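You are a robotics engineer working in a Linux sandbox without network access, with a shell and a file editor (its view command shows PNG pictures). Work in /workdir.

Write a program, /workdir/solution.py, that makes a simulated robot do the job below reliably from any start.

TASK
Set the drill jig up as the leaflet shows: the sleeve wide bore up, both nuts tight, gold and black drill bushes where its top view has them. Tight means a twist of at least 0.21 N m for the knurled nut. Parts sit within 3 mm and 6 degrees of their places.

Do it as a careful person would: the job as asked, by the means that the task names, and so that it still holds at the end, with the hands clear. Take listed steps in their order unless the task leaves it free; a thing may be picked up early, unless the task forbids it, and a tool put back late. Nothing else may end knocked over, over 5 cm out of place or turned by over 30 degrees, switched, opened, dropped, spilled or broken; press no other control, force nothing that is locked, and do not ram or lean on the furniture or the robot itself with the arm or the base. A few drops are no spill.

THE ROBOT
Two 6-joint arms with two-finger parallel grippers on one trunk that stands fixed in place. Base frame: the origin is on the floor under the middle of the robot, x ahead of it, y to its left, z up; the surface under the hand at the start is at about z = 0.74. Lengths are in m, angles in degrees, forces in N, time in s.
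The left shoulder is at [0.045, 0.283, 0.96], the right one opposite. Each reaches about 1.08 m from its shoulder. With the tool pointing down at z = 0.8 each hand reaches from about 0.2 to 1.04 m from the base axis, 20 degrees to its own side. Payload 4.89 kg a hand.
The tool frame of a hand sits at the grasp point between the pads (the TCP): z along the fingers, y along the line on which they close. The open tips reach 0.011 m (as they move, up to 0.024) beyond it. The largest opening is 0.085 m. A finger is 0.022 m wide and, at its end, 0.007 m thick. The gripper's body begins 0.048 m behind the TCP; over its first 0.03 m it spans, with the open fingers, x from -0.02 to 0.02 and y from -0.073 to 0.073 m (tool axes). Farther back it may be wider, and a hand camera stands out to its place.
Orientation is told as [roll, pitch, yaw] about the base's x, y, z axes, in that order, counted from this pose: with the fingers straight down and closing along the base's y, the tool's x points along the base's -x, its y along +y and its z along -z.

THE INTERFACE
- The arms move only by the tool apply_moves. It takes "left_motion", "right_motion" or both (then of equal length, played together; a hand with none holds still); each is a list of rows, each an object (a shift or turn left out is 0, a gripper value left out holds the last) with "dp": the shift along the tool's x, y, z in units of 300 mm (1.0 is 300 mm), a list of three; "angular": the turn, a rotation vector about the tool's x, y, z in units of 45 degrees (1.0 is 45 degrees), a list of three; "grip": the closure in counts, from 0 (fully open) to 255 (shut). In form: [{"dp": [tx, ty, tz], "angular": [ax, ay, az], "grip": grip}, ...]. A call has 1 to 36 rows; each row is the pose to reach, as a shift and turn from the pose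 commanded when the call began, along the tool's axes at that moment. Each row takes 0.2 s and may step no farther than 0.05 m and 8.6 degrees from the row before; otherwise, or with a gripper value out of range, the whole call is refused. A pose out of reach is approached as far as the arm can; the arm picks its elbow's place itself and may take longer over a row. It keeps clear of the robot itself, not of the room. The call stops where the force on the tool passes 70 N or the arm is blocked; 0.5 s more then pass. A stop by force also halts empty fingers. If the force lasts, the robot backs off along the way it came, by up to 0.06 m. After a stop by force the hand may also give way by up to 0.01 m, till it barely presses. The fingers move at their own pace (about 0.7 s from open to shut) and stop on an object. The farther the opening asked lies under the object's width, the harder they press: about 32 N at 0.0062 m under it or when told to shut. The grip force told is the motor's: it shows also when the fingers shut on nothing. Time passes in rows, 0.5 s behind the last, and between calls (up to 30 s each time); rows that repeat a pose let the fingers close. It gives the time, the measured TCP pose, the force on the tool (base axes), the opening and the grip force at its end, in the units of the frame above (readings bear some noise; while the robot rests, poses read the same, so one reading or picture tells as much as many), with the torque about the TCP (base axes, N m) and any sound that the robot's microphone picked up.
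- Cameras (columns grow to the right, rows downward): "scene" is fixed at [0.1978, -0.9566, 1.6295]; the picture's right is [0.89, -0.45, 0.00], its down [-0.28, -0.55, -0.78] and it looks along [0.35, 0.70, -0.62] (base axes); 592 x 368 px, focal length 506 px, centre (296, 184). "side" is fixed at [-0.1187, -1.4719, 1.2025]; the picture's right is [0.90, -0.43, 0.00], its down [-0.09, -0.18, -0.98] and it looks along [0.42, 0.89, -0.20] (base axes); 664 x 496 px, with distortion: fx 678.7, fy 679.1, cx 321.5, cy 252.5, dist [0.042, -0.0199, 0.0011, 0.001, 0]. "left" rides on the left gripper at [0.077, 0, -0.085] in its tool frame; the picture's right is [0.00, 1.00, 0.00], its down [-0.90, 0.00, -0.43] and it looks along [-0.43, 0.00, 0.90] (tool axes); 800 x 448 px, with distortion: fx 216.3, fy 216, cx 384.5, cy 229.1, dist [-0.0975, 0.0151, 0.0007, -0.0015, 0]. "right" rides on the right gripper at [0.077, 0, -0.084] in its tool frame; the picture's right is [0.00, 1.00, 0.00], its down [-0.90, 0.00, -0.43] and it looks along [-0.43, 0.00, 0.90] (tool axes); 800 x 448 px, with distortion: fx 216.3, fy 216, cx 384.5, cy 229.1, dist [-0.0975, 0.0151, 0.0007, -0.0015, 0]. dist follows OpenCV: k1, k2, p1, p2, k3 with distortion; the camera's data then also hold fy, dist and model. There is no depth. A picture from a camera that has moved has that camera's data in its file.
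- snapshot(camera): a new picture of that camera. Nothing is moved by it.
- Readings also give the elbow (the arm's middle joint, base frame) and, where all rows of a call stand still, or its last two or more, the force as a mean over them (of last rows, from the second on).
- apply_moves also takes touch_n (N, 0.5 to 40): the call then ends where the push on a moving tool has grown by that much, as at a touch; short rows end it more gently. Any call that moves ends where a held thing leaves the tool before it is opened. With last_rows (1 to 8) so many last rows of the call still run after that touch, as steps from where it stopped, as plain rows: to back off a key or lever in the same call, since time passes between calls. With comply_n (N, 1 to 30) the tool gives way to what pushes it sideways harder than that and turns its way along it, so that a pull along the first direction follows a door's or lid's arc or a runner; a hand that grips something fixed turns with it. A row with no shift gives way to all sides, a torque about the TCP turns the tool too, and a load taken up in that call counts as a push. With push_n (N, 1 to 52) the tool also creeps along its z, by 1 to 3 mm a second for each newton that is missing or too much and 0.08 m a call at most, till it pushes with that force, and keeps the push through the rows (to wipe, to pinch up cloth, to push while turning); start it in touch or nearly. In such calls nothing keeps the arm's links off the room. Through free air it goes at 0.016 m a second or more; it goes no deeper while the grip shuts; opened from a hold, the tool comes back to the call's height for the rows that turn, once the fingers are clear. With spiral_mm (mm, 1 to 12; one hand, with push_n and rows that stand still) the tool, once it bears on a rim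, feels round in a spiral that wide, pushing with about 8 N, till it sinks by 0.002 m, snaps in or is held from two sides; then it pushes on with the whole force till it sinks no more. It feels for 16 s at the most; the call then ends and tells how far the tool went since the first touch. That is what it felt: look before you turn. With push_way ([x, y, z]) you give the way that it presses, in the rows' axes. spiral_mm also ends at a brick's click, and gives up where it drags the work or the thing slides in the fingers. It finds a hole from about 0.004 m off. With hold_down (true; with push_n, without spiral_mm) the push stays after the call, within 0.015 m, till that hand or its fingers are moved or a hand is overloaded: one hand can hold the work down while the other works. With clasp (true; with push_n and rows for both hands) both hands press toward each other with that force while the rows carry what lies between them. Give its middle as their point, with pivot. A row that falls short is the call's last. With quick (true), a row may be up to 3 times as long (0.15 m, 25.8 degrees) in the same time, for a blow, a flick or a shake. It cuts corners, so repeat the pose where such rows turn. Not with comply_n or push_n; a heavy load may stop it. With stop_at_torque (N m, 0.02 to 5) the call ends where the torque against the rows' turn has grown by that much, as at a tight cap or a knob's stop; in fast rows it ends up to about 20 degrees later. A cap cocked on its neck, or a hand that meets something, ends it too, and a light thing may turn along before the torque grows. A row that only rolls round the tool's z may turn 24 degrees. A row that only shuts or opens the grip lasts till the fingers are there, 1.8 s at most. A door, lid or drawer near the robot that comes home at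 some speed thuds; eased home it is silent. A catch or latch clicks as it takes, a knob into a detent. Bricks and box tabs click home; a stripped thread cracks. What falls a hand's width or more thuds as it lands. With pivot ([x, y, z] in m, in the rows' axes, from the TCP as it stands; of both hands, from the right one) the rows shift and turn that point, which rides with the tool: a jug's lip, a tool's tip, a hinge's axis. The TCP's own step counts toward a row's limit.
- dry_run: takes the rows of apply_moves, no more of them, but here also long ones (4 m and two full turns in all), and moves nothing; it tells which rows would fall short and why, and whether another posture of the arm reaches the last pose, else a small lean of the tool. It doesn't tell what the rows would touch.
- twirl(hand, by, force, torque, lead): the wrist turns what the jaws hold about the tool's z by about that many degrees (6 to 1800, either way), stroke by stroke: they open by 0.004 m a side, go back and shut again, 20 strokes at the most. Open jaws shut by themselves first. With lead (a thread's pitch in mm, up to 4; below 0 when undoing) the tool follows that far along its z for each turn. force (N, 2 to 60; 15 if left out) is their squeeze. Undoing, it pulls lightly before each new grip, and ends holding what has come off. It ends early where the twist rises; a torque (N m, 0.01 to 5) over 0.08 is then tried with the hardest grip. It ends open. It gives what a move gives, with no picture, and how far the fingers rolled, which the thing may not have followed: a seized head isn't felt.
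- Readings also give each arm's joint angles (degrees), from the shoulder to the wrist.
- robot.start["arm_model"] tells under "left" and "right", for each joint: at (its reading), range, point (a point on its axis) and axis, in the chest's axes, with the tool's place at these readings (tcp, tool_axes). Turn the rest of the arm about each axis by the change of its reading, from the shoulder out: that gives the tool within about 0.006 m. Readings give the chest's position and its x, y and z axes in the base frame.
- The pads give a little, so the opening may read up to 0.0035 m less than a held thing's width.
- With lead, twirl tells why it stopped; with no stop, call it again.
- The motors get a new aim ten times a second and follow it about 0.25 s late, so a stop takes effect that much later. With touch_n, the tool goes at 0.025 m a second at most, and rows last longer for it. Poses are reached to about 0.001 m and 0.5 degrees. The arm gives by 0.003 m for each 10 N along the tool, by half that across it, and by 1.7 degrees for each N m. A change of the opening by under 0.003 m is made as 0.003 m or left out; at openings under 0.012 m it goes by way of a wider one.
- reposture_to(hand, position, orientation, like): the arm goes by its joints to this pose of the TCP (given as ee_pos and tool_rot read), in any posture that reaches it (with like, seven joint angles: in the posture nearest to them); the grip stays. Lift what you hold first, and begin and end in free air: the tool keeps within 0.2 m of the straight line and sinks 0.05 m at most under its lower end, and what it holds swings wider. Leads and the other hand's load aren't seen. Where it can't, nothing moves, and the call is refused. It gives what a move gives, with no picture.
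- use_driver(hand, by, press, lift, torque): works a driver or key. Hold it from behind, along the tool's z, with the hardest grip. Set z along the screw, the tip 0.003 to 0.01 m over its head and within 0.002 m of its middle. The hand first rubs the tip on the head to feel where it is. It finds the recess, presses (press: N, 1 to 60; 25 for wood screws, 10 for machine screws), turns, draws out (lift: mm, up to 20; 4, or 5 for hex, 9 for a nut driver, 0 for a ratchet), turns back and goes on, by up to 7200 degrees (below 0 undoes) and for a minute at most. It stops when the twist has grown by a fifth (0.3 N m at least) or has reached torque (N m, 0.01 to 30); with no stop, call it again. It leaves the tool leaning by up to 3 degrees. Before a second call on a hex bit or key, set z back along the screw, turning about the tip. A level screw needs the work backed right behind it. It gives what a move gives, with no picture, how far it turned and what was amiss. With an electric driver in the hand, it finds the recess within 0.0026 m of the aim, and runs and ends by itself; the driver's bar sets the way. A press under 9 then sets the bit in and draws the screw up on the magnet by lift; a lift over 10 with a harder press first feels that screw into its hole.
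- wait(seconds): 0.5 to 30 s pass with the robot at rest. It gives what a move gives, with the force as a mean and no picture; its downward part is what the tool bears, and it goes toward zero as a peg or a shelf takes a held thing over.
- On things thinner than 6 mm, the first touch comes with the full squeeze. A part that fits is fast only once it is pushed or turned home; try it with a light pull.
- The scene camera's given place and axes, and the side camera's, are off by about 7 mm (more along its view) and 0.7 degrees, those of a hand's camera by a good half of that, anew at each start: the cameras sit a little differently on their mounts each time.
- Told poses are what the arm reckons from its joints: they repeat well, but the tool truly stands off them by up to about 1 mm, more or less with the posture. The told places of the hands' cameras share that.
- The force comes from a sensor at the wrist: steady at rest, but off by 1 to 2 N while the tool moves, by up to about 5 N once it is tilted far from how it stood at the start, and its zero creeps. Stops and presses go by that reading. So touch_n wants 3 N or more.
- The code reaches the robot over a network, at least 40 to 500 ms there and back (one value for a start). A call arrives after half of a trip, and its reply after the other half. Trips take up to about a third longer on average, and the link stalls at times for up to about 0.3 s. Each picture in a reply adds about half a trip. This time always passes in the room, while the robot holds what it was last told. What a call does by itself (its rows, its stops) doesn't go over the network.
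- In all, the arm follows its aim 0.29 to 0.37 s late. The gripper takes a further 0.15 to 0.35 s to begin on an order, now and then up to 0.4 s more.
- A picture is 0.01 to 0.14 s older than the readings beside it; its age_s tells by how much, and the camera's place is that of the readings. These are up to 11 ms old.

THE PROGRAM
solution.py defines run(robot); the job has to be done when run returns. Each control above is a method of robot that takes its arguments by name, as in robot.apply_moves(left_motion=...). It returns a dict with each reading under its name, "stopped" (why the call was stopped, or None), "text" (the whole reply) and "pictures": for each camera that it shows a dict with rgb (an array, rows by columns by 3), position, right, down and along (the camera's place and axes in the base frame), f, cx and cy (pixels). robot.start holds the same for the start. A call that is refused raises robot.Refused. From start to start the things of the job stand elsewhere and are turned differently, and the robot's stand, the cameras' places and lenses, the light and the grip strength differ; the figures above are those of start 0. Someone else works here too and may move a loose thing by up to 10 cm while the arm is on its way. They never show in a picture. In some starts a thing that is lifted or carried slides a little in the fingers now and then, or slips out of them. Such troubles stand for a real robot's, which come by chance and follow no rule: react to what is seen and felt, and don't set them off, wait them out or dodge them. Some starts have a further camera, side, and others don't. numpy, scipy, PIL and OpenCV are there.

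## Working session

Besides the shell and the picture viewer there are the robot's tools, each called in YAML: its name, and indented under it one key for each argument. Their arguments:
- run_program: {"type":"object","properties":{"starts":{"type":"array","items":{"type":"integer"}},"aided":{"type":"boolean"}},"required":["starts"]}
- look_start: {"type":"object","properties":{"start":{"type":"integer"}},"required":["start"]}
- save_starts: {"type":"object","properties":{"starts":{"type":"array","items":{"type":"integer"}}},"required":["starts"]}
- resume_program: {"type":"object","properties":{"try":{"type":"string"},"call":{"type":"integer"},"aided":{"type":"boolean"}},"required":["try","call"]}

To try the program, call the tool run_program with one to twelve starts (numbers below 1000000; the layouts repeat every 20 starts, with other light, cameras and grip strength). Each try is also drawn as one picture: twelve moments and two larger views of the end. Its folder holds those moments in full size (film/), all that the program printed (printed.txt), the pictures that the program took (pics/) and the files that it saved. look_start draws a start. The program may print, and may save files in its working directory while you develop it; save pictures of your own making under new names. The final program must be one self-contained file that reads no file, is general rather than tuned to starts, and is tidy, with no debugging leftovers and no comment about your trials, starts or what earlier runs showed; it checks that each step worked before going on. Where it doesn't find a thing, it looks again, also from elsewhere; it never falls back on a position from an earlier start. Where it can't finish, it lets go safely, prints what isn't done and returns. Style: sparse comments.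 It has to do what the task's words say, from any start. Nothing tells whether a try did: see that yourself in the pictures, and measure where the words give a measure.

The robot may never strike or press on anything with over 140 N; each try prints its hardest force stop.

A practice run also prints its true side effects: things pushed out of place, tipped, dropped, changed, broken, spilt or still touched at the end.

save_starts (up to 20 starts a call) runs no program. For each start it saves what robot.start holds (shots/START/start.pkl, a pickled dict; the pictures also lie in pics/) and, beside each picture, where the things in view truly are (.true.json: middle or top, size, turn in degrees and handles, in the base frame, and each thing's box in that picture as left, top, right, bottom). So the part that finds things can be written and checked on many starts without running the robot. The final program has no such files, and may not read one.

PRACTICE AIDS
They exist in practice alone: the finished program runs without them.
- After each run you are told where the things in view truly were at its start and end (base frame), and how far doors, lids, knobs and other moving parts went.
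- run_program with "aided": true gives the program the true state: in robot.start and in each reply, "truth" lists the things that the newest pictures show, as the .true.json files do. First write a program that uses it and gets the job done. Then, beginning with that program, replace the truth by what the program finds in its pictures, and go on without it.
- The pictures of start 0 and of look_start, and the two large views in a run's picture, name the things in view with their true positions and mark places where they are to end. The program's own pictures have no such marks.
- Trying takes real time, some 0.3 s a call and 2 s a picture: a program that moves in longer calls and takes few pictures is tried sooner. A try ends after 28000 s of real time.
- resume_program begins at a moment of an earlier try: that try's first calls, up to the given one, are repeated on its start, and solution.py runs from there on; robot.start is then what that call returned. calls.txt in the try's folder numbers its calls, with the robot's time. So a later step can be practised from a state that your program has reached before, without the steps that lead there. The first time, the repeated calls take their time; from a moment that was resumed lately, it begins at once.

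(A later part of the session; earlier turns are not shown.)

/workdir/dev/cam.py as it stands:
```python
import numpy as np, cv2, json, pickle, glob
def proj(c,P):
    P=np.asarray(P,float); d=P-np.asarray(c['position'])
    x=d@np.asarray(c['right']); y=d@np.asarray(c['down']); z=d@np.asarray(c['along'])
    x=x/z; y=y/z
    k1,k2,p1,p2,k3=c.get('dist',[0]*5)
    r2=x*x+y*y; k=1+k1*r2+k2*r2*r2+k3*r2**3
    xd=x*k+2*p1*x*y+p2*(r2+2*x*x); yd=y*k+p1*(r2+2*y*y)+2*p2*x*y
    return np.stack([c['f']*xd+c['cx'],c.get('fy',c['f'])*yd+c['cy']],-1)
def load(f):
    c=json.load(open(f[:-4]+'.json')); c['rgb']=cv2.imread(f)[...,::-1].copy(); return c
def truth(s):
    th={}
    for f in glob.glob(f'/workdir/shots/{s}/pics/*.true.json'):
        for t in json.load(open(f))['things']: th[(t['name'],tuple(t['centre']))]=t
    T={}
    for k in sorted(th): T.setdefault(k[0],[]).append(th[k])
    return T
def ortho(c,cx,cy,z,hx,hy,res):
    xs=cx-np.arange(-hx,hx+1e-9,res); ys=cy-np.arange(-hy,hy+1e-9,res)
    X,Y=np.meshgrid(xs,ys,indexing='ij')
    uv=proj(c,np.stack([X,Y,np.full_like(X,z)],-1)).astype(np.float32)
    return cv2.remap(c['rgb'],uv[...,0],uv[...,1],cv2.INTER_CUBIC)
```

```bash
cd /workdir && cat dev/ba1.py dev/lib1.py solution.py dev/mont.py
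```

```text
from ba import *
import sys
log=pickle.load(open('log4.pkl','rb'))
V={i:View(list(log[i][1]['pictures'].values())[0],list(log[i][1]['pictures'])[0]) for i in range(len(log))}
P0=dict(bx=.637,by=-.04,ba=np.pi/2,bz=.759,bl=.105,bw=.05,hp=.084,hr=.0062,sp=.0525,sz=.829,sr=.003,bossz=.774,bossr=.02,
 hx=.63,hy=-.287,ha=np.radians(-96),hz=.758,hl=.085,hw=.0475,hv=-.023,hpitch=.04,hhr=.0065,wu1=.021,wu2=.061,wv=.0235,wz=.772,wr=.0115,wri=.0045,pu1=-.06,pu2=-.02,pv=.0235,pz=.813,pr=.005,
 px=.765,py=.269,pa=np.radians(-173),ptz=.754,pl=.099,pw=.029,php=.084,phr=.0063,psp=.0525,psr=.0045,pbu=.019,pbv=.019,pbr=.0062,
 slx=.671,sly=.143,slz=.775,slr=.034,slz2=.76,slr2=.022,spx=.516,spy=.262,spz=.775,spr=.011,spri=.0045)
INTR=len(sys.argv)>1
nf=10 if INTR else 6
names=list(P0); x0=np.r_[[P0[n] for n in names],np.zeros(2*nf)]
G=(-1,1,0); W=(.33,.33,.33); B=(-.5,0,1)
def model(x):
    p=dict(zip(names,x)); q=type('o',(),p); M=[]
    bv=[0,1,2,3,4,5,6,7,28,29,30,31,32]
    b=lambda PN:place(PN,q.bx,q.by,q.ba)
    M.append(('brect',b(rect(q.bl,q.bw,q.bz)),G,bv,True))
    for s in (-1,1):
        M.append(('bhole',b(circ([s*q.hp,0,q.bz],q.hr,hole=True)),W,bv,False))
        M.append(('stud',b(circ([s*q.sp,0,q.sz],q.sr,12)),W,bv[:7]+bv[8:],True))
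    M.append(('boss',b(circ([0,0,q.bossz],q.bossr,40)),(1,-.5,.5),bv,True))
    h=lambda PN:place(PN,q.hx,q.hy,q.ha); hv=[8,9,10,11,12]
    M.append(('hrect',h(rect(q.hl,q.hw,q.hz)),W,hv,True))
    for k in (-1.5,-.5,.5,1.5): M.append(('hhole',h(circ([k*q.hpitch,q.hv,q.hz],q.hhr,hole=True)),W,hv[:4],False))
    for u in (q.wu1,q.wu2):
        M.append(('washer',h(circ([u,q.wv,q.wz],q.wr)),B,hv,True)); M.append(('washeri',h(circ([u,q.wv,q.wz],q.wri,12,hole=True)),B,hv[:4],False))
    for u in (q.pu1,q.pu2): M.append(('pillar',h(circ([u,q.pv,q.pz],q.pr,16)),B,hv[:4],False))
    f=lambda PN:place(PN,q.px,q.py,q.pa); pv=[33,34,35]
    M.append(('prect',f(rect(q.pl,q.pw,q.ptz)),(-1,0,1),pv,True))
    for s in (-1,1):
        M.append(('phole',f(circ([s*q.php,0,q.ptz],q.phr,hole=True)),(0,0,1),pv,False)); M.append(('pshole',f(circ([s*q.psp,0,q.ptz],q.psr,hole=True)),(0,0,1),pv,False))
        for t in (-1,1): M.append(('pbhole',f(circ([s*q.pbu,t*q.pbv,q.ptz],q.pbr,hole=True)),(0,0,1),pv,False))
    M.append(('sleeve',circ([q.slx,q.sly,q.slz],q.slr,60),B,[36,37,31,30],False))
    M.append(('sleevei',circ([q.slx,q.sly,q.slz2],q.slr2,60,hole=True),B,[36,37,30],False))
    M.append(('spacer',circ([q.spx,q.spy,q.spz],q.spr),(-1,0,1),[38,39],False))
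    M.append(('spaceri',circ([q.spx,q.spy,q.spz],q.spri,hole=True),W,[38,39],False))
    return M
fixof=lambda x,v:x[-2*nf:-nf] if v.side=='right' else x[-nf:]
x=x0.copy()
for reach in (7,5,3,2,1.5):
    obs=[]
    for j,(nm,(P,N),key,vs,sil) in enumerate(model(x)):
        for i in vs:
            v=V[i]; uv,n,ok,b=v.edges(P,N,fixof(x,v),key,reach)
            if sil: ok&=np.sum((v.pose(fixof(x,v))[0]-P)*N,1)<0.002
            obs.append((j,v,uv,n,ok))
    def res(x,split=False):
        M=model(x); r=[np.sum((v.project(M[j][1][0][ok],fixof(x,v))-uv[ok])*n[ok],1) for j,v,uv,n,ok in obs]
        if split: return r
        pr=np.r_[(x[:len(names)]-x0[:len(names)])/0.02,(x[names.index('ptz')]-.754)/1e-5,(x[names.index('wz')]-.772)/1e-5]
        return np.concatenate(r+[pr])
    x=least_squares(res,x,loss='cauchy',f_scale=max(.3,reach/5),x_scale='jac',max_nfev=15).x
print({n:round(float(np.degrees(a) if n in('ba','ha','pa') else a*1e3),2) for n,a in zip(names,x)})
for f in (x[-2*nf:-nf],x[-nf:]): print(np.round(f[:3]*1e3,2),np.round(np.degrees(f[3:6]),3),f[6:])
M=model(x); r=res(x,True); D={}
for (j,v,*_),e in zip(obs,r): D.setdefault((M[j][0],v.side),[]).append(e)
for k,e in D.items(): e=np.concatenate(e); print(k,len(e),np.round([np.median(e),np.median(np.abs(e))],2))
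import numpy as np, pickle, cv2
from scipy.spatial.transform import Rotation as Rot
R0=np.diag([-1.,1,-1])
def rot_of(rpy): return Rot.from_euler('xyz',rpy,degrees=True).as_matrix()@R0
def tip(w): return 0.011+np.sqrt(0.0575**2-(w/2-0.0055)**2)-0.044
def cnt(w): return int(round((0.0851-w)/0.000333))
class Arm:
    def __init__(s,robot,side,log):
        s.r=robot; s.side=side; s.last=robot.start; s.log=log
    @property
    def q(s): return np.r_[s.last[s.side+'_ee_pos'],s.last[s.side+'_tool_rot']]
    def rows(s,*way,step=0.045,grip=None):
        q0=s.q; R=rot_of(q0[3:]); a=q0; rows=[]
        for b in way:
            b=np.r_[b,a[len(b):]]
            n=int(max(1,np.ceil(np.linalg.norm(b[:3]-a[:3])/step),np.ceil(np.linalg.norm(b[3:]-a[3:])/8)))
            for k in range(1,n+1):
                q=a+(b-a)*k/n
                rows.append({'dp':list(R.T@(q[:3]-q0[:3])/0.3),'angular':list(Rot.from_matrix(R.T@rot_of(q[3:])).as_rotvec(degrees=True)/45)})
                if grip is not None: rows[-1]['grip']=int(grip)
            a=b
        return rows
    def go(s,*way,step=0.045,grip=None,**kw):
        rep=s.r.apply_moves(**{s.side+'_motion':s.rows(*(way or [s.q]),step=step,grip=grip)},**kw)
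        s.last=rep
        if rep['stopped']: print('stopped',rep['stopped'])
        return rep
    def look(s,x,y,z,yaw,tag,pitch=0):
        p=np.array([x,y,z])-rot_of([0,pitch,yaw])@[0.077,0,-0.085]
        q=np.r_[p,0,pitch,yaw]; s.go(q,q); s.snap(tag)
    def snap(s,tag):
        r=s.r.snapshot(camera=s.side); r['rep']=s.last; s.log.append((tag,r))
    def show(s,tag):
        r=s.last; d=s.side
        extra=[l for l in r['text'].split('\n') if not l.startswith(('left_','right_','chest','t:','left joints','right joints','stopped in'))]
        print(tag,r['t'],r[d+'_ee_pos'],r[d+'_tool_rot'],'F',r[d+'_force'],'T',r[d+'_torque'],'w',r[d+'_width'],r[d+'_grasp_force'],extra)
import numpy as np, pickle, cv2
from scipy.spatial.transform import Rotation as Rot
R0=np.diag([-1.,1,-1])
def rot_of(rpy): return Rot.from_euler('xyz',rpy,degrees=True).as_matrix()@R0
def tip(w): return 0.011+np.sqrt(0.0575**2-(w/2-0.0055)**2)-0.044
def cnt(w): return int(round((0.0851-w)/0.000333))
class Arm:
    def __init__(s,robot,side,log):
        s.r=robot; s.side=side; s.last=robot.start; s.log=log
    @property
    def q(s): return np.r_[s.last[s.side+'_ee_pos'],s.last[s.side+'_tool_rot']]
    def rows(s,*way,step=0.045,grip=None):
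        q0=s.q; R=rot_of(q0[3:]); a=q0; rows=[]
        for b in way:
            b=np.r_[b,a[len(b):]]
            n=int(max(1,np.ceil(np.linalg.norm(b[:3]-a[:3])/step),np.ceil(np.linalg.norm(b[3:]-a[3:])/8)))
            for k in range(1,n+1):
                q=a+(b-a)*k/n
                rows.append({'dp':list(R.T@(q[:3]-q0[:3])/0.3),'angular':list(Rot.from_matrix(R.T@rot_of(q[3:])).as_rotvec(degrees=True)/45)})
                if grip is not None: rows[-1]['grip']=int(grip)
            a=b
        return rows
    def go(s,*way,step=0.045,grip=None,**kw):
        rep=s.r.apply_moves(**{s.side+'_motion':s.rows(*(way or [s.q]),step=step,grip=grip)},**kw)
        s.last=rep
        if rep['stopped']: print('stopped',rep['stopped'])
        return rep
    def look(s,x,y,z,yaw,tag,pitch=0):
        p=np.array([x,y,z])-rot_of([0,pitch,yaw])@[0.077,0,-0.085]
        q=np.r_[p,0,pitch,yaw]; s.go(q,q); s.snap(tag)
    def snap(s,tag):
        r=s.r.snapshot(camera=s.side); r['rep']=s.last; s.log.append((tag,r))
    def show(s,tag):
        r=s.last; d=s.side
        extra=[l for l in r['text'].split('\n') if not l.startswith(('left_','right_','chest','t:','left joints','right joints','stopped in'))]
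        print(tag,r['t'],r[d+'_ee_pos'],r[d+'_tool_rot'],'F',r[d+'_force'],'T',r[d+'_torque'],'w',r[d+'_width'],r[d+'_grasp_force'],extra)
def run(robot):
    T={}
    for t in robot.start['truth']:
        T.setdefault(t['name'],[]).append(t)
    if 'drill jig base' in T: bx,by=T['drill jig base'][0]['centre'][:2]
    else: bx,by=(0.437,0.06) if T['jig plate'][0]['centre'][1]>0.4 else (0.537,-0.04)
    log=[('start',robot.start)]
    R=Arm(robot,'right',log); L=Arm(robot,'left',log)
    L.go([0.36,0.33,1.12])
    for A,s in ((R,-1),(L,1)):
        A.look(bx+0.06,by+s*0.32,1.01,0,'survey')
        A.look(bx-0.17,by+s*0.32,1.01,0,'survey')
        A.look(bx-0.17,by+s*0.09,1.01,0,'survey')
        A.look(bx+0.06,by+s*0.09,1.01,0,'survey')
        A.look(bx,by+0.03,0.945,-90,'cal')
        A.look(bx-0.07,by,0.945,0,'cal')
        A.look(bx,by-0.03,0.945,90,'cal')
        A.go([bx,by,0.86],[bx,by,0.812],grip=235)
        A.go([bx,by,0.795],step=0.001,touch_n=4); A.show('touch'); log.append(('touch',A.last))
        A.go([bx,by,0.93],[0.36,s*0.33,1.12,0,0,0],grip=0)
    print(robot.dry_run(left_motion=L.rows([0.6,0.1,0.9,0,45,100]))['text'])
    r=robot.dry_run(left_motion=L.rows([1.3,0.1,0.9,0,0,0])); print({k:v for k,v in r.items() if k!='truth'})
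    pickle.dump(log,open('log.pkl','wb'))
import sys,cv2,numpy as np
# mont.py out cols scale rot files...
out,cols,scale,rot=sys.argv[1],int(sys.argv[2]),float(sys.argv[3]),int(sys.argv[4])
ims=[]
for f in sys.argv[5:]:
    im=cv2.imread(f)
    if rot: im=cv2.rotate(im,cv2.ROTATE_180)
    im=cv2.resize(im,None,fx=scale,fy=scale,interpolation=cv2.INTER_CUBIC if scale>1 else cv2.INTER_AREA)
    cv2.putText(im,f.split('/')[-1] if 'shots' not in f else f,(5,15),0,0.5,(0,255,255),1)
    ims.append(im)
h=max(i.shape[0] for i in ims); w=max(i.shape[1] for i in ims)
rows=-(-len(ims)//cols)
W=np.zeros((rows*h,cols*w,3),np.uint8)
for i,im in enumerate(ims): W[i//cols*h:i//cols*h+im.shape[0],i%cols*w:i%cols*w+im.shape[1]]=im
cv2.imwrite(out,W)
```

```bash
cd /workdir && cat dev/summ.txt | head -150
```

```text
== 0 [0.5084, 0.2353, 1.0921] [0.5698, -0.2127, 1.018] [0.0, 0.0, 0.0] [0.0, 0.0, 0.0] [0.0001, 0.0, 0.9601] ['scene', 'right', 'left', 'side']
    drill bush [0.451, -0.323, 0.753] [0.019, 0.019, 0.026] -36.0 0 [0.74, 0.765]
    drill bush [0.552, -0.166, 0.753] [0.019, 0.019, 0.026] 8.0 0 [0.74, 0.765]
    drill bush [0.759, -0.097, 0.753] [0.019, 0.019, 0.026] -36.0 0 [0.74, 0.765]
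    drill bush [0.766, -0.338, 0.753] [0.019, 0.019, 0.026] 105.0 0 [0.74, 0.765]
    drill jig base [0.637, -0.04, 0.784] [0.21, 0.1, 0.089] -90.0 0 [0.74, 0.829]
    guide pillar [0.655, -0.269, 0.779] [0.012, 0.012, 0.068] -96.0 0 [0.745, 0.813]
    guide pillar [0.659, -0.23, 0.779] [0.012, 0.012, 0.068] -96.0 0 [0.745, 0.813]
    jig parts holder [0.63, -0.287, 0.754] [0.17, 0.095, 0.028] -96.0 0 [0.74, 0.768]
    jig plate [0.765, 0.269, 0.747] [0.198, 0.058, 0.014] -173.0 0 [0.74, 0.754]
    knurled nut [0.73, -0.184, 0.75] [0.03, 0.03, 0.019] 51.0 0 [0.74, 0.759]
    knurled nut [0.771, 0.004, 0.75] [0.03, 0.03, 0.019] -140.0 0 [0.74, 0.759]
    spacer [0.516, 0.262, 0.757] [0.022, 0.022, 0.035] 165.0 0 [0.74, 0.775]
    spacer [0.579, 0.179, 0.757] [0.022, 0.022, 0.035] -149.0 0 [0.74, 0.775]
    thick washer [0.647, -0.351, 0.77] [0.023, 0.023, 0.004] -96.0 0 [0.768, 0.772]
    thick washer [0.651, -0.311, 0.77] [0.023, 0.023, 0.004] -96.0 0 [0.768, 0.772]
    undrilled steel sleeve [0.671, 0.143, 0.757] [0.068, 0.068, 0.035] 25.0 0 [0.74, 0.775]
== 1 [0.5211, 0.2075, 1.0827] [0.604, -0.3703, 1.0288] [-0.1, 0.0, -0.1] [-0.2, -0.1, 0.1] [-0.0, -0.0, 0.9601] ['scene', 'right', 'left', 'side']
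    drill bush [0.475, -0.354, 0.753] [0.019, 0.019, 0.026] 162.0 0 [0.74, 0.765]
    drill bush [0.641, -0.379, 0.753] [0.019, 0.019, 0.026] -105.0 0 [0.74, 0.765]
    drill bush [0.664, -0.47, 0.753] [0.019, 0.019, 0.026] -174.0 0 [0.74, 0.765]
    drill bush [0.856, -0.24, 0.753] [0.019, 0.019, 0.026] -60.0 0 [0.74, 0.765]
    drill jig base [0.637, -0.04, 0.784] [0.21, 0.1, 0.089] -90.0 0 [0.74, 0.829]
    guide pillar [0.7, -0.244, 0.779] [0.012, 0.012, 0.068] -91.0 0 [0.745, 0.813]
    guide pillar [0.701, -0.204, 0.779] [0.012, 0.012, 0.068] -91.0 0 [0.745, 0.813]
    jig parts holder [0.677, -0.264, 0.754] [0.17, 0.095, 0.028] -91.0 0 [0.74, 0.768]
    jig plate [0.701, 0.199, 0.747] [0.198, 0.058, 0.014] -49.0 0 [0.74, 0.754]
    knurled nut [0.541, -0.343, 0.75] [0.03, 0.03, 0.019] 150.0 0 [0.74, 0.759]
    knurled nut [0.825, -0.458, 0.75] [0.03, 0.03, 0.019] -166.0 0 [0.74, 0.759]
    spacer [0.517, 0.202, 0.757] [0.022, 0.022, 0.035] 82.0 0 [0.74, 0.775]
    spacer [0.578, 0.322, 0.757] [0.022, 0.022, 0.035] -174.0 0 [0.74, 0.775]
    thick washer [0.7, -0.326, 0.77] [0.023, 0.023, 0.004] -91.0 0 [0.768, 0.772]
    thick washer [0.7, -0.286, 0.77] [0.023, 0.023, 0.004] -91.0 0 [0.768, 0.772]
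    undrilled steel sleeve [0.476, 0.022, 0.757] [0.068, 0.068, 0.035] -42.0 0 [0.74, 0.775]
== 2 [0.6108, 0.2733, 1.0351] [0.5469, -0.124, 1.0107] [0.0, 0.0, 0.0] [0.0, 0.0, 0.0] [-0.0, -0.0001, 0.96] ['scene', 'right', 'left', 'side']
    drill bush [0.357, -0.05, 0.753] [0.019, 0.019, 0.026] 32.0 0 [0.74, 0.765]
    drill bush [0.647, -0.077, 0.753] [0.019, 0.019, 0.026] -139.0 0 [0.74, 0.765]
    drill bush [0.649, 0.008, 0.753] [0.019, 0.019, 0.026] -49.0 0 [0.74, 0.765]
    drill bush [0.678, -0.262, 0.753] [0.019, 0.019, 0.026] 136.0 0 [0.74, 0.765]
    drill jig base [0.487, 0.01, 0.784] [0.21, 0.1, 0.089] -90.0 0 [0.74, 0.829]
    guide pillar [0.483, -0.236, 0.779] [0.012, 0.012, 0.068] -123.0 0 [0.745, 0.813]
    guide pillar [0.504, -0.203, 0.779] [0.012, 0.012, 0.068] -123.0 0 [0.745, 0.813]
    jig parts holder [0.453, -0.241, 0.754] [0.17, 0.095, 0.028] -123.0 0 [0.74, 0.768]
    jig plate [0.573, 0.369, 0.747] [0.198, 0.058, 0.014] 153.0 0 [0.74, 0.754]
    knurled nut [0.355, -0.421, 0.75] [0.03, 0.03, 0.019] -146.0 0 [0.74, 0.759]
    knurled nut [0.382, -0.003, 0.75] [0.03, 0.03, 0.019] 168.0 0 [0.74, 0.759]
    spacer [0.33, 0.096, 0.757] [0.022, 0.022, 0.035] 88.0 0 [0.74, 0.775]
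    spacer [0.451, 0.168, 0.757] [0.022, 0.022, 0.035] -40.0 0 [0.74, 0.775]
    thick washer [0.439, -0.306, 0.77] [0.023, 0.023, 0.004] -123.0 0 [0.768, 0.772]
    thick washer [0.461, -0.272, 0.77] [0.023, 0.023, 0.004] -123.0 0 [0.768, 0.772]
    undrilled steel sleeve [0.341, 0.293, 0.757] [0.068, 0.068, 0.035] 110.0 0 [0.74, 0.775]
== 3 [0.5503, 0.2909, 1.0025] [0.5309, -0.1792, 1.0688] [0.0, 0.0, 0.0] [0.0, 0.0, 0.0] [-0.0, -0.0001, 0.96] ['scene', 'right', 'left', 'side']
    drill bush [0.403, -0.244, 0.753] [0.019, 0.019, 0.026] 156.0 0 [0.74, 0.765]
    drill bush [0.429, -0.196, 0.753] [0.019, 0.019, 0.026] 61.0 0 [0.74, 0.765]
    drill bush [0.452, -0.138, 0.753] [0.019, 0.019, 0.026] -40.0 0 [0.74, 0.765]
    drill bush [0.588, -0.033, 0.753] [0.019, 0.019, 0.026] 86.0 0 [0.74, 0.765]
    drill jig base [0.487, 0.01, 0.784] [0.21, 0.1, 0.089] -90.0 0 [0.74, 0.829]
    guide pillar [0.549, -0.259, 0.779] [0.012, 0.012, 0.068] -97.0 0 [0.745, 0.813]
    guide pillar [0.554, -0.22, 0.779] [0.012, 0.012, 0.068] -97.0 0 [0.745, 0.813]
    jig parts holder [0.524, -0.277, 0.754] [0.17, 0.095, 0.028] -97.0 0 [0.74, 0.768]
    jig plate [0.58, 0.365, 0.747] [0.198, 0.058, 0.014] -56.0 0 [0.74, 0.754]
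    knurled nut [0.303, 0.085, 0.75] [0.03, 0.03, 0.019] 100.0 0 [0.74, 0.759]
    knurled nut [0.414, -0.396, 0.75] [0.03, 0.03, 0.019] -98.0 0 [0.74, 0.759]
    spacer [0.329, 0.235, 0.757] [0.022, 0.022, 0.035] -150.0 0 [0.74, 0.775]
    spacer [0.633, -0.048, 0.757] [0.022, 0.022, 0.035] -31.0 0 [0.74, 0.775]
    thick washer [0.54, -0.341, 0.77] [0.023, 0.023, 0.004] -97.0 0 [0.768, 0.772]
    thick washer [0.545, -0.301, 0.77] [0.023, 0.023, 0.004] -97.0 0 [0.768, 0.772]
    undrilled steel sleeve [0.477, 0.191, 0.757] [0.068, 0.068, 0.035] 163.0 0 [0.74, 0.775]
== 4 [0.6194, 0.2623, 1.0748] [0.7009, -0.3368, 1.0094] [0.0, 0.0, 0.1] [0.0, 0.0, 0.0] [-0.0001, 0.0, 0.9598] ['scene', 'right', 'left', 'side']
    drill bush [0.544, -0.026, 0.753] [0.019, 0.019, 0.026] 81.0 0 [0.74, 0.765]
    drill bush [0.588, -0.327, 0.753] [0.019, 0.019, 0.026] 116.0 0 [0.74, 0.765]
    drill bush [0.715, -0.407, 0.753] [0.019, 0.019, 0.026] -72.0 0 [0.74, 0.765]
    drill bush [0.788, -0.32, 0.753] [0.019, 0.019, 0.026] 101.0 0 [0.74, 0.765]
    drill jig base [0.687, -0.04, 0.784] [0.21, 0.1, 0.089] -90.0 0 [0.74, 0.829]
    guide pillar [0.706, -0.23, 0.779] [0.012, 0.012, 0.068] -89.0 0 [0.745, 0.813]
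    guide pillar [0.707, -0.27, 0.779] [0.012, 0.012, 0.068] -89.0 0 [0.745, 0.813]
    jig parts holder [0.685, -0.29, 0.754] [0.17, 0.095, 0.028] -89.0 0 [0.74, 0.768]
    jig plate [0.61, 0.307, 0.747] [0.198, 0.058, 0.014] 152.0 0 [0.74, 0.754]
    knurled nut [0.787, -0.393, 0.75] [0.03, 0.03, 0.019] 30.0 0 [0.74, 0.759]
    knurled nut [0.825, -0.025, 0.75] [0.03, 0.03, 0.019] -67.0 0 [0.74, 0.759]
    spacer [0.5, 0.16, 0.757] [0.022, 0.022, 0.035] -54.0 0 [0.74, 0.775]
    spacer [0.789, 0.094, 0.757] [0.022, 0.022, 0.035] 42.0 0 [0.74, 0.775]
    thick washer [0.709, -0.312, 0.77] [0.023, 0.023, 0.004] -89.0 0 [0.768, 0.772]
    thick washer [0.71, -0.352, 0.77] [0.023, 0.023, 0.004] -89.0 0 [0.768, 0.772]
    undrilled steel sleeve [0.531, 0.069, 0.757] [0.068, 0.068, 0.035] 15.0 0 [0.74, 0.775]
== 5 [0.5207, 0.2068, 1.0909] [0.5365, -0.1625, 1.0755] [0.1, 0.1, -0.2] [0.0, 0.0, 0.0] [0.0, -0.0, 0.9601] ['scene', 'right', 'left', 'side']
    drill bush [0.469, -0.084, 0.753] [0.019, 0.019, 0.026] -84.0 0 [0.74, 0.765]
    drill bush [0.516, -0.34, 0.753] [0.019, 0.019, 0.026] 38.0 0 [0.74, 0.765]
    drill bush [0.537, -0.075, 0.753] [0.019, 0.019, 0.026] -109.0 0 [0.74, 0.765]
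    drill bush [0.592, -0.124, 0.753] [0.019, 0.019, 0.026] -174.0 0 [0.74, 0.765]
    drill jig base [0.637, 0.01, 0.784] [0.21, 0.1, 0.089] -90.0 0 [0.74, 0.829]
    guide pillar [0.695, -0.15, 0.779] [0.012, 0.012, 0.068] -64.0 0 [0.745, 0.813]
    guide pillar [0.712, -0.186, 0.779] [0.012, 0.012, 0.068] -64.0 0 [0.745, 0.813]
    jig parts holder [0.701, -0.214, 0.754] [0.17, 0.095, 0.028] -64.0 0 [0.74, 0.768]
    jig plate [0.605, 0.256, 0.747] [0.198, 0.058, 0.014] -97.0 0 [0.74, 0.754]
    knurled nut [0.535, -0.15, 0.75] [0.03, 0.03, 0.019] 104.0 0 [0.74, 0.759]
    knurled nut [0.547, -0.238, 0.75] [0.03, 0.03, 0.019] 61.0 0 [0.74, 0.759]
    spacer [0.527, 0.084, 0.757] [0.022, 0.022, 0.035] 160.0 0 [0.74, 0.775]
    spacer [0.534, 0.253, 0.757] [0.022, 0.022, 0.035] -49.0 0 [0.74, 0.775]
    thick washer [0.731, -0.224, 0.77] [0.023, 0.023, 0.004] -64.0 0 [0.768, 0.772]
    thick washer [0.749, -0.26, 0.77] [0.023, 0.023, 0.004] -64.0 0 [0.768, 0.772]
    undrilled steel sleeve [0.497, 0.166, 0.757] [0.068, 0.068, 0.035] 19.0 0 [0.74, 0.775]
== 6 [0.621, 0.3867, 1.0559] [0.6251, -0.1979, 1.0748] [-0.1, 0.1, 0.4] [0.0, 0.0, 0.0] [0.0001, 0.0001, 0.96] ['scene', 'right', 'left', 'side']
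    drill bush [0.282, 0.024, 0.753] [0.019, 0.019, 0.026] 81.0 0 [0.74, 0.765]
    drill bush [0.336, -0.064, 0.753] [0.019, 0.019, 0.026] 143.0 0 [0.74, 0.765]
    drill bush [0.536, 0.07, 0.753] [0.019, 0.019, 0.026] 129.0 0 [0.74, 0.765]
    drill bush [0.537, -0.025, 0.753] [0.019, 0.019, 0.026] 5.0 0 [0.74, 0.765]
    guide pillar [0.537, -0.092, 0.779] [0.012, 0.012, 0.068] -76.0 0 [0.745, 0.813]
    guide pillar [0.546, -0.131, 0.779] [0.012, 0.012, 0.068] -76.0 0 [0.745, 0.813]
    jig parts holder [0.529, -0.156, 0.754] [0.17, 0.095, 0.028] -76.0 0 [0.74, 0.768]
    jig plate [0.473, 0.458, 0.747] [0.198, 0.058, 0.014] 34.0 0 [0.74, 0.754]
    knurled nut [0.341, -0.176, 0.75] [0.03, 0.03, 0.019] -87.0 0 [0.74, 0.759]
    knurled nut [0.399, -0.214, 0.75] [0.03, 0.03, 0.019] -69.0 0 [0.74, 0.759]
    leaflet [0.724, -0.019, 0.873] [0.42, 0.193, 0.265] -87.0 0 [0.74, 1.005]
    spacer [0.288, 0.11, 0.757] [0.022, 0.022, 0.035] 71.0 0 [0.74, 0.775]
    spacer [0.529, 0.207, 0.757] [0.022, 0.022, 0.035] 82.0 0 [0.74, 0.775]
    thick washer [0.557, -0.172, 0.77] [0.023, 0.023, 0.004] -76.0 0 [0.768, 0.772]
    thick washer [0.567, -0.211, 0.77] [0.023, 0.023, 0.004] -76.0 0 [0.768, 0.772]
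    undrilled steel sleeve [0.305, 0.216, 0.757] [0.068, 0.068, 0.035] -83.0 0 [0.74, 0.775]
== 7 [0.6705, 0.3599, 0.9956] [0.6589, -0.2534, 0.9933] [0.0, 0.0, 0.0] [0.0, 0.0, 0.0] [-0.0, 0.0002, 0.9602] ['scene', 'right', 'left', 'side']
    drill bush [0.502, -0.155, 0.753] [0.019, 0.019, 0.026] 30.0 0 [0.74, 0.765]
    drill bush [0.535, -0.064, 0.753] [0.019, 0.019, 0.026] 71.0 0 [0.74, 0.765]
    drill bush [0.829, 0.018, 0.753] [0.019, 0.019, 0.026] -94.0 0 [0.74, 0.765]
    drill bush [0.89, -0.449, 0.753] [0.019, 0.019, 0.026] -129.0 0 [0.74, 0.765]
    drill jig base [0.687, -0.04, 0.784] [0.21, 0.1, 0.089] -90.0 0 [0.74, 0.829]
    guide pillar [0.687, -0.312, 0.779] [0.012, 0.012, 0.068] -109.0 0 [0.745, 0.813]
    guide pillar [0.7, -0.274, 0.779] [0.012, 0.012, 0.068] -109.0 0 [0.745, 0.813]
    jig parts holder [0.659, -0.323, 0.754] [0.17, 0.095, 0.028] -109.0 0 [0.74, 0.768]
    jig plate [0.548, 0.354, 0.747] [0.198, 0.058, 0.014] -99.0 0 [0.74, 0.754]
    knurled nut [0.788, -0.122, 0.75] [0.03, 0.03, 0.019] -13.0 0 [0.74, 0.759]
    knurled nut [0.803, -0.341, 0.75] [0.03, 0.03, 0.019] -73.0 0 [0.74, 0.759]
    spacer [0.501, -0.017, 0.757] [0.022, 0.022, 0.035] -58.0 0 [0.74, 0.775]
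    spacer [0.738, 0.134, 0.757] [0.022, 0.022, 0.035] -148.0 0 [0.74, 0.775]
    thick washer [0.661, -0.389, 0.77] [0.023, 0.023, 0.004] -109.0 0 [0.768, 0.772]
    thick washer [0.674, -0.352, 0.77] [0.023, 0.023, 0.004] -109.0 0 [0.768, 0.772]
    undrilled steel sleeve [0.655, 0.353, 0.757] [0.068, 0.068, 0.035] -57.0 0 [0.74, 0.775]
== 8 [0.5789, 0.316, 1.0411] [0.6093, -0.2496, 1.0298] [0.0, -0.1, 0.0] [0.0, 0.1, 0.0] [-0.0, -0.0, 0.9599] ['scene', 'right', 'left', 'side']
    drill bush [0.545, -0.178, 0.753] [0.019, 0.019, 0.026] 64.0 0 [0.74, 0.765]
    drill bush [0.762, -0.132, 0.753] [0.019, 0.019, 0.026] -94.0 0 [0.74, 0.765]
    drill bush [0.767, -0.039, 0.753] [0.019, 0.019, 0.026] -69.0 0 [0.74, 0.765]
    drill bush [0.874, -0.36, 0.753] [0.019, 0.019, 0.026] -16.0 0 [0.74, 0.765]
    drill jig base [0.637, -0.04, 0.784] [0.21, 0.1, 0.089] -90.0 0 [0.74, 0.829]
    guide pillar [0.692, -0.29, 0.779] [0.012, 0.012, 0.068] -90.0 0 [0.745, 0.813]
    guide pillar [0.692, -0.25, 0.779] [0.012, 0.012, 0.068] -90.0 0 [0.745, 0.813]
    jig parts holder [0.67, -0.31, 0.754] [0.17, 0.095, 0.028] -90.0 0 [0.74, 0.768]
    jig plate [0.602, 0.366, 0.747] [0.198, 0.058, 0.014] -99.0 0 [0.74, 0.754]
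    knurled nut [0.456, -0.067, 0.75] [0.03, 0.03, 0.019] -55.0 0 [0.74, 0.759]
    knurled nut [0.536, -0.336, 0.75] [0.03, 0.03, 0.019] -154.0 0 [0.74, 0.759]
    spacer [0.48, 0.374, 0.757] [0.022, 0.022, 0.035] 1.0 0 [0.74, 0.775]
    spacer [0.745, 0.041, 0.757] [0.022, 0.022, 0.035] -51.0 0 [0.74, 0.775]
```

```bash
cd /workdir && ls runs/006_start15/pics runs/005_start0/pics | head -120; cd dev; python3 mont.py m.png 2 1.0 1 $(ls ../runs/006_start15/pics/*.png | grep -v 000_ | head -8)
```

```text
runs/005_start0/pics:
000_left.json
000_left.png
000_right.json
000_right.png
000_scene.json
000_scene.png
000_side.json
000_side.png
007_left.json
007_left.png
011_left.json
011_left.png
019_left.json
019_left.png
025_left.json
025_left.png
033_right.json
033_right.png
037_right.json
037_right.png
044_right.json
044_right.png
051_right.json
051_right.png
057_right.json
057_right.png
061_right.json
061_right.png
068_right.json
068_right.png
075_right.json
075_right.png
082_left.json
082_left.png
086_left.json
086_left.png
093_left.json
093_left.png
101_left.json
101_left.png
107_left.json
107_left.png
110_left.json
110_left.png
117_left.json
117_left.png
124_left.json
124_left.png
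130_left.json
130_left.png
133_left.json
133_left.png
138_left.json
138_left.png
142_left.json
142_left.png
149_right.json
149_right.png
152_right.json
152_right.png
157_right.json
157_right.png
161_right.json
161_right.png
167_right.json
167_right.png
170_right.json
170_right.png
177_right.json
177_right.png
183_right.json
183_right.png
186_right.json
186_right.png
189_right.json
189_right.png
196_right.json
196_right.png
205_right.json
205_right.png
210_right.json
210_right.png
213_right.json
213_right.png
219_right.json
219_right.png
227_right.json
227_right.png
230_right.json
230_right.png
234_right.json
234_right.png
240_right.json
240_right.png
244_right.json
244_right.png
249_right.json
249_right.png
252_right.json
252_right.png
259_right.json
259_right.png
263_right.json
263_right.png
268_right.json
268_right.png
271_right.json
271_right.png
277_right.json
277_right.png
282_right.json
282_right.png
285_right.json
285_right.png
288_right.json
288_right.png
292_right.json
292_right.png
296_right.json
```

View /workdir/dev/m.png

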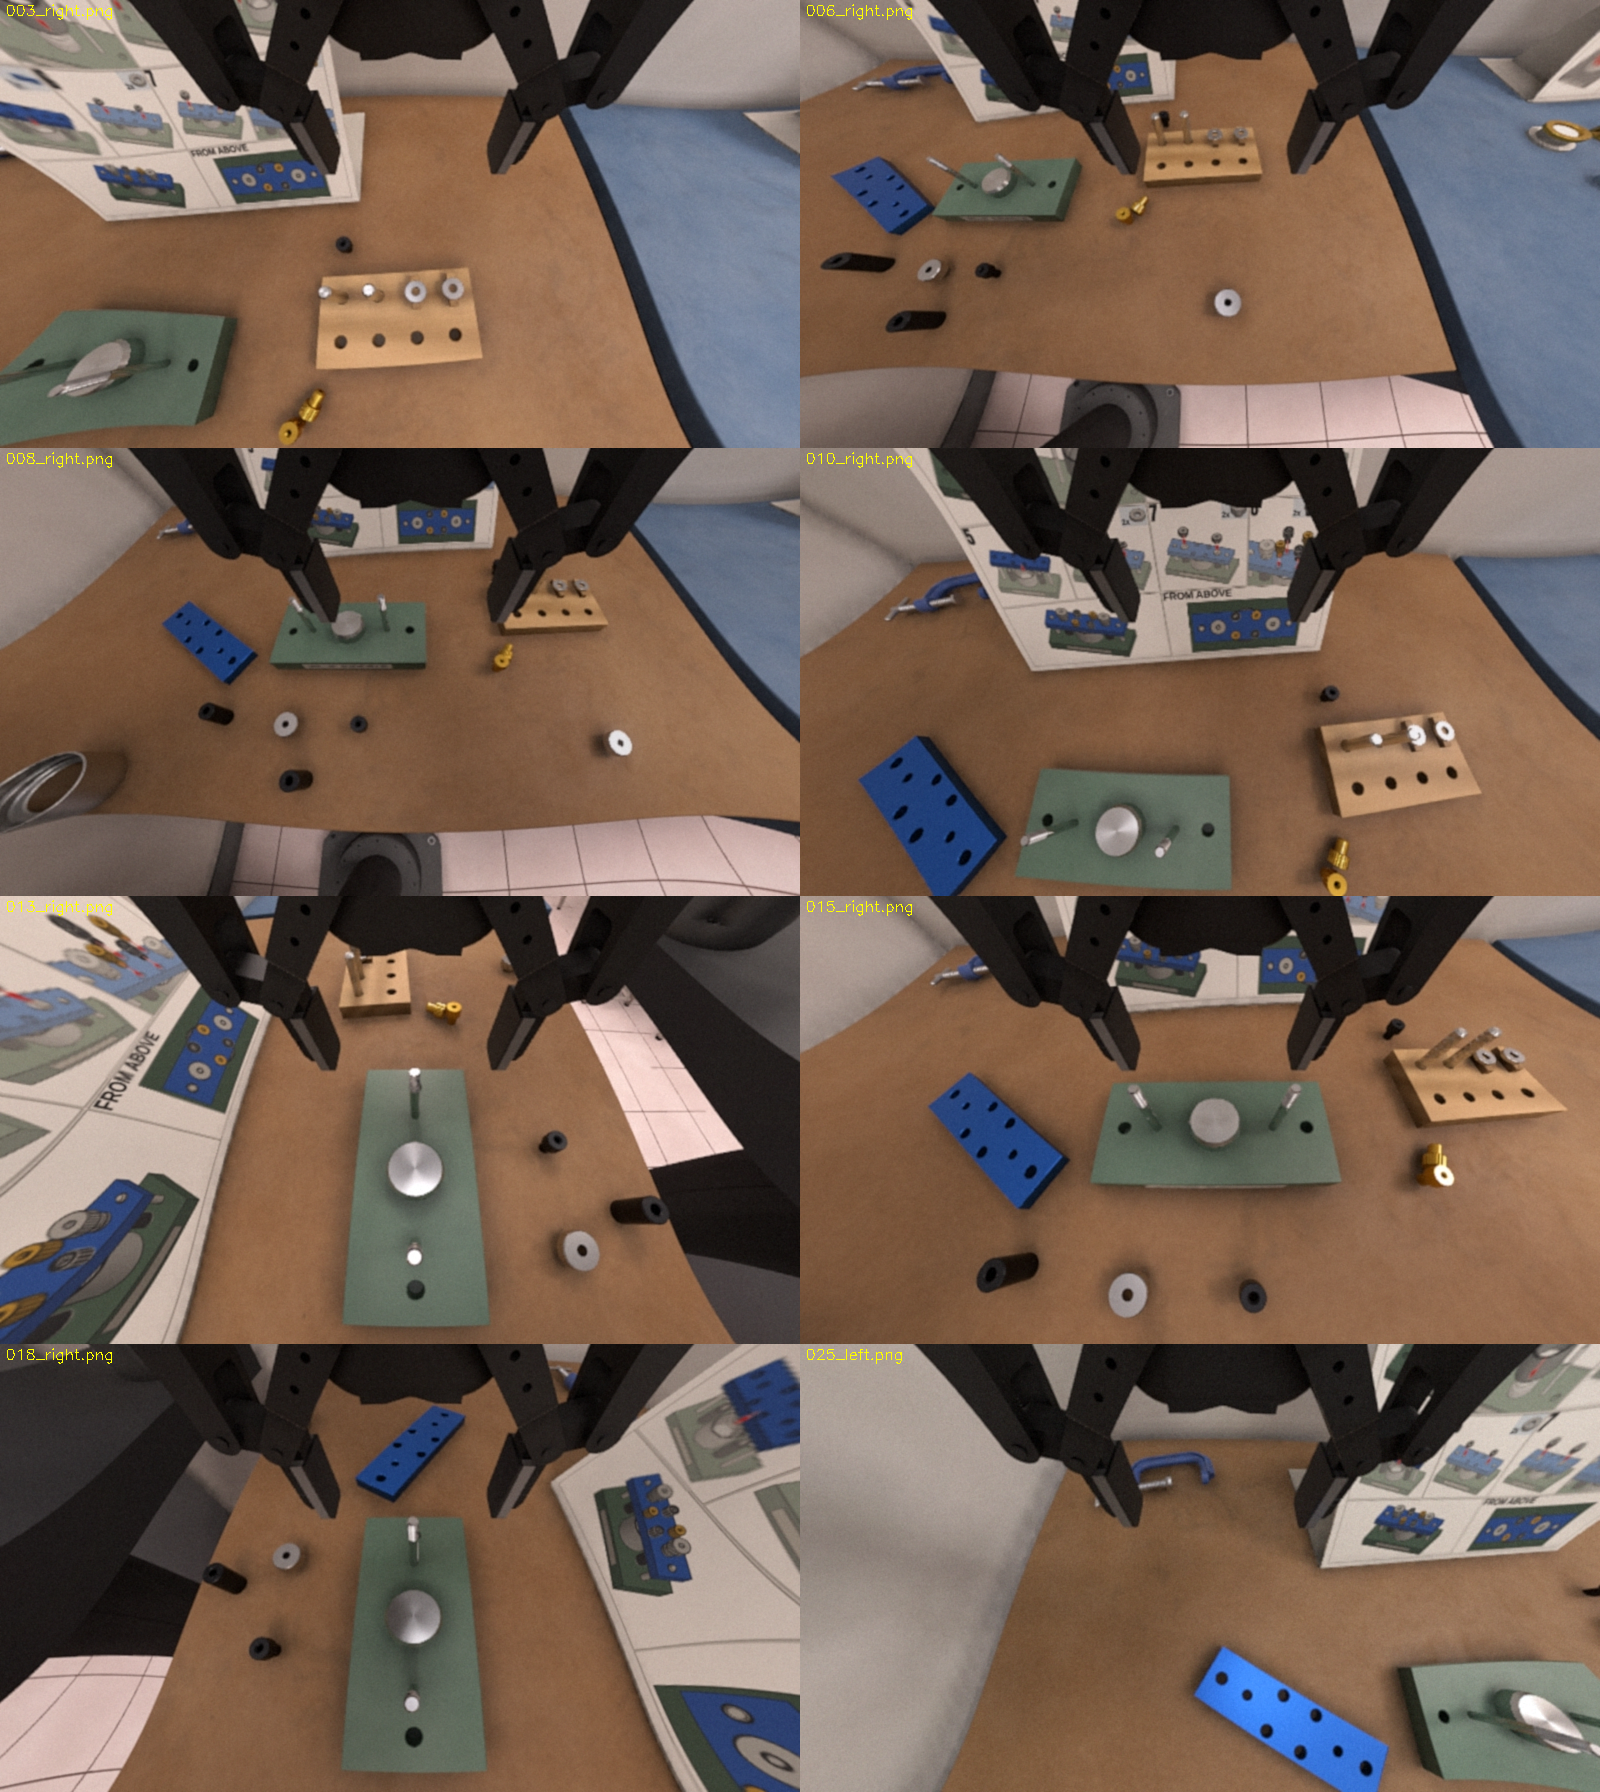

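View /workdir/start0/pics/000_scene.png

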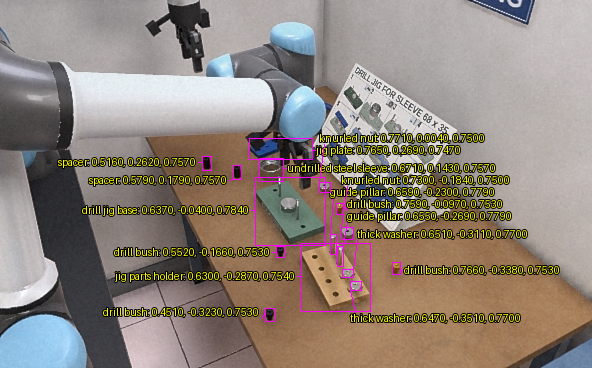

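```bash
cd /workdir/dev && cat v3.py v4.py; python3 - <<'E'
import pickle,numpy as np,json
log=pickle.load(open('log4.pkl','rb'))
for i in range(13,28):
    t,r=log[i]; c=list(r['pictures'])[0]; p=r['pictures'][c]; rep=r.get('rep',r)
    print(i,t,c,np.round(p['position'],3),[rep.get(k) for k in('left_ee_pos','left_tool_rot','right_ee_pos','right_tool_rot','left_width','right_width')])
s=pickle.load(open('../shots/0/start.pkl','rb'))
print(json.dumps(s['arm_model'])); print([k for k in s]); print({k:v for k,v in s['pictures']['left'].items() if k!='rgb'})
E
```

```text
from cam import *
log=pickle.load(open('log4.pkl','rb'))
for i,(t,r) in enumerate(log):
    c=list(r['pictures'])[0]; print(i,t,c,r['taken'],r['pictures'][c]['position'],r['text'][:0])
print(log[0][1]['text'])
ims=[cv2.rotate(log[i][1]['pictures']['left']['rgb'],1)[130:448,200:620] for i in (13,16,18,20,24,26)]
W=np.vstack([np.hstack(ims[:3]),np.hstack(ims[3:])])
cv2.imwrite('m.png',cv2.resize(W[...,::-1],None,fx=1.5,fy=1.5))
from cam import *
log=pickle.load(open('log4.pkl','rb'))
pic=lambda i:list(log[i][1]['pictures'].values())[0]
ims=[ortho(pic(i),0.637,-0.04,0.762,0.065,0.12,0.0004) for i in (0,1,2,4,28,30)]
ims+=[ortho(pic(i),0.63,-0.287,0.76,0.065,0.12,0.0004) for i in (8,9,10)]
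ims+=[cv2.rotate(ortho(pic(i),0.765,0.269,0.754,0.12,0.065,0.0004),0) for i in (33,34,35)]
W=np.vstack([np.hstack(ims[i:i+3]) for i in range(0,12,3)])
cv2.imwrite('m.png',W[...,::-1])
ims=[cv2.resize(cv2.rotate(pic(i)['rgb'],1)[y:y+160,x:x+300],None,fx=3,fy=3,interpolation=cv2.INTER_CUBIC) for i,x,y in ((7,270,90),(12,230,100),(36,270,180),(38,270,180))]
W=np.vstack([np.hstack(ims[i:i+2]) for i in range(0,4,2)])
cv2.imwrite('m2.png',W[...,::-1])
13 hand left [0.55  0.212 0.975] [None, None, None, None, None, None]
14 hand left [0.55  0.212 0.975] [None, None, None, None, None, None]
15 own right [ 0.472 -0.15   1.064] [None, None, None, None, None, None]
16 hand left [0.55  0.212 0.975] [None, None, None, None, None, None]
17 own right [ 0.472 -0.15   1.064] [None, None, None, None, None, None]
18 hand left [0.55  0.212 0.975] [None, None, None, None, None, None]
19 own right [ 0.549 -0.227  1.064] [None, None, None, None, None, None]
20 hand left [0.55  0.212 0.975] [None, None, None, None, None, None]
21 own right [ 0.549 -0.227  1.064] [None, None, None, None, None, None]
22 hand left [0.55  0.212 0.975] [None, None, None, None, None, None]
23 own right [ 0.549 -0.227  1.064] [None, None, None, None, None, None]
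24 hand left [0.55  0.212 0.975] [None, None, None, None, None, None]
25 own right [ 0.549 -0.227  1.064] [None, None, None, None, None, None]
26 hand left [0.55  0.212 0.975] [None, None, None, None, None, None]
27 own right [ 0.549 -0.227  1.064] [None, None, None, None, None, None]
{"left": {"at": [6.36, -3.04, 0.0, 100.41, 97.35, 90.0, 6.32], "range": [[-170.0, 170.0], [-95.0, 112.0], [0.0, 0.0], [2.0, 164.0], [-66.0, 273.0], [-170.0, 170.0], [-175.0, 175.0]], "point": [[0.06, 0.42, 0.0], [0.0447, 0.2828, 0.0], [0.0447, 0.2828, 0.0], [0.0368, 0.4155, 0.4244], [0.4232, 0.3725, 0.3741], [0.4091, 0.2463, 0.3741], [0.5085, 0.2352, 0.2741]], "axis": [[0.0, 0.0, -1.0], [0.1107, 0.9939, 0.0], [0.0, 0.0, 0.0], [0.1107, 0.9939, 0.0], [-0.1107, -0.9939, 0.0], [0.9939, -0.1107, -0.0002], [0.0002, 0.0, 1.0]], "slides": [false, false, false, false, false, false, false], "tcp": [0.5084, 0.2352, 0.1321], "tool_axes": [[-1.0, 0.0006, 0.0002], [0.0006, 1.0, 0.0], [-0.0002, 0.0, -1.0]]}, "right": {"at": [8.05, 8.2, 0.0, 99.72, 107.94, 90.03, 8.08], "range": [[-170.0, 170.0], [-95.0, 112.0], [0.0, 0.0], [2.0, 164.0], [-66.0, 273.0], [-170.0, 170.0], [-175.0, 175.0]], "point": [[0.06, -0.42, 0.0], [0.0407, -0.2834, 0.0], [0.0407, -0.2834, 0.0], [0.119, -0.4046, 0.4207], [0.4883, -0.3523, 0.3001], [0.4705, -0.2266, 0.3001], [0.5696, -0.2126, 0.2001]], "axis": [[0.0, 0.0, 1.0], [-0.1401, 0.9901, 0.0], [0.0, 0.0, 0.0], [-0.1401, 0.9901, 0.0], [0.1401, -0.9901, 0.0], [-0.9901, -0.1401, -0.0004], [0.0005, -0.0005, -1.0]], "slides": [false, false, false, false, false, false, false], "tcp": [0.5697, -0.2127, 0.0581], "tool_axes": [[-1.0, 0.0005, -0.0005], [0.0005, 1.0, -0.0005], [0.0005, -0.0005, -1.0]]}}
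['stopped', 'text', 't', 'left_ee_pos', 'left_tool_rot', 'left_force', 'left_torque', 'left_width', 'left_grasp_force', 'left_joint angles', 'left_elbow', 'right_ee_pos', 'right_tool_rot', 'right_force', 'right_torque', 'right_width', 'right_grasp_force', 'right_joint angles', 'right_elbow', 'chest position', 'chest axes', 'pictures', 'arm_model']
{'position': array([0.432 , 0.2354, 1.1766]), 'right': array([0., 1., 0.]), 'down': array([0.9029, 0.    , 0.4299]), 'along': array([ 4.299e-01,  1.000e-04, -9.029e-01]), 'f': 216.3, 'cx': 384.5, 'cy': 229.1, 'fy': 216.0, 'dist': array([-0.0975,  0.0151,  0.0007, -0.0015,  0.    ]), 'model': 'radial', 'age_s': 0.108}
```

```bash
cd /workdir/dev && cat > v6.py <<'E'
from cam import *
log=pickle.load(open('log4.pkl','rb'))
ims=[]
for i in (13,18,22,26):
    c=log[i][1]['pictures']['left']
    res=0.0005
    xs=0.549+np.arange(0.15,-0.15,-res); zs=0.979+np.arange(0.32,-0.05,-res)
    Z,X=np.meshgrid(zs,xs,indexing='ij')
    uv=proj(c,np.stack([X,np.full_like(X,-0.15),Z],-1)).astype(np.float32)
    im=cv2.remap(c['rgb'],uv[...,0],uv[...,1],cv2.INTER_CUBIC)
    im=(255*(im/255.)**0.5).astype(np.uint8)
    for k in range(-14,15,2):
        col=int((0.15-k/100)/res); im[::4,col]=(255,0,0); cv2.putText(im,str(k*10),(col-10,735),0,0.35,(255,255,0),1)
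    for k in range(-4,32,2):
        row=int((0.32-k/100)/res); im[row,::4]=(255,0,0); cv2.putText(im,str(k*10),(2,row),0,0.35,(255,255,0),1)
    ims.append(im)
cv2.imwrite('m.png',np.hstack(ims[:3])[...,::-1])
E
python3 v6.py
```

```text
(no output)
```

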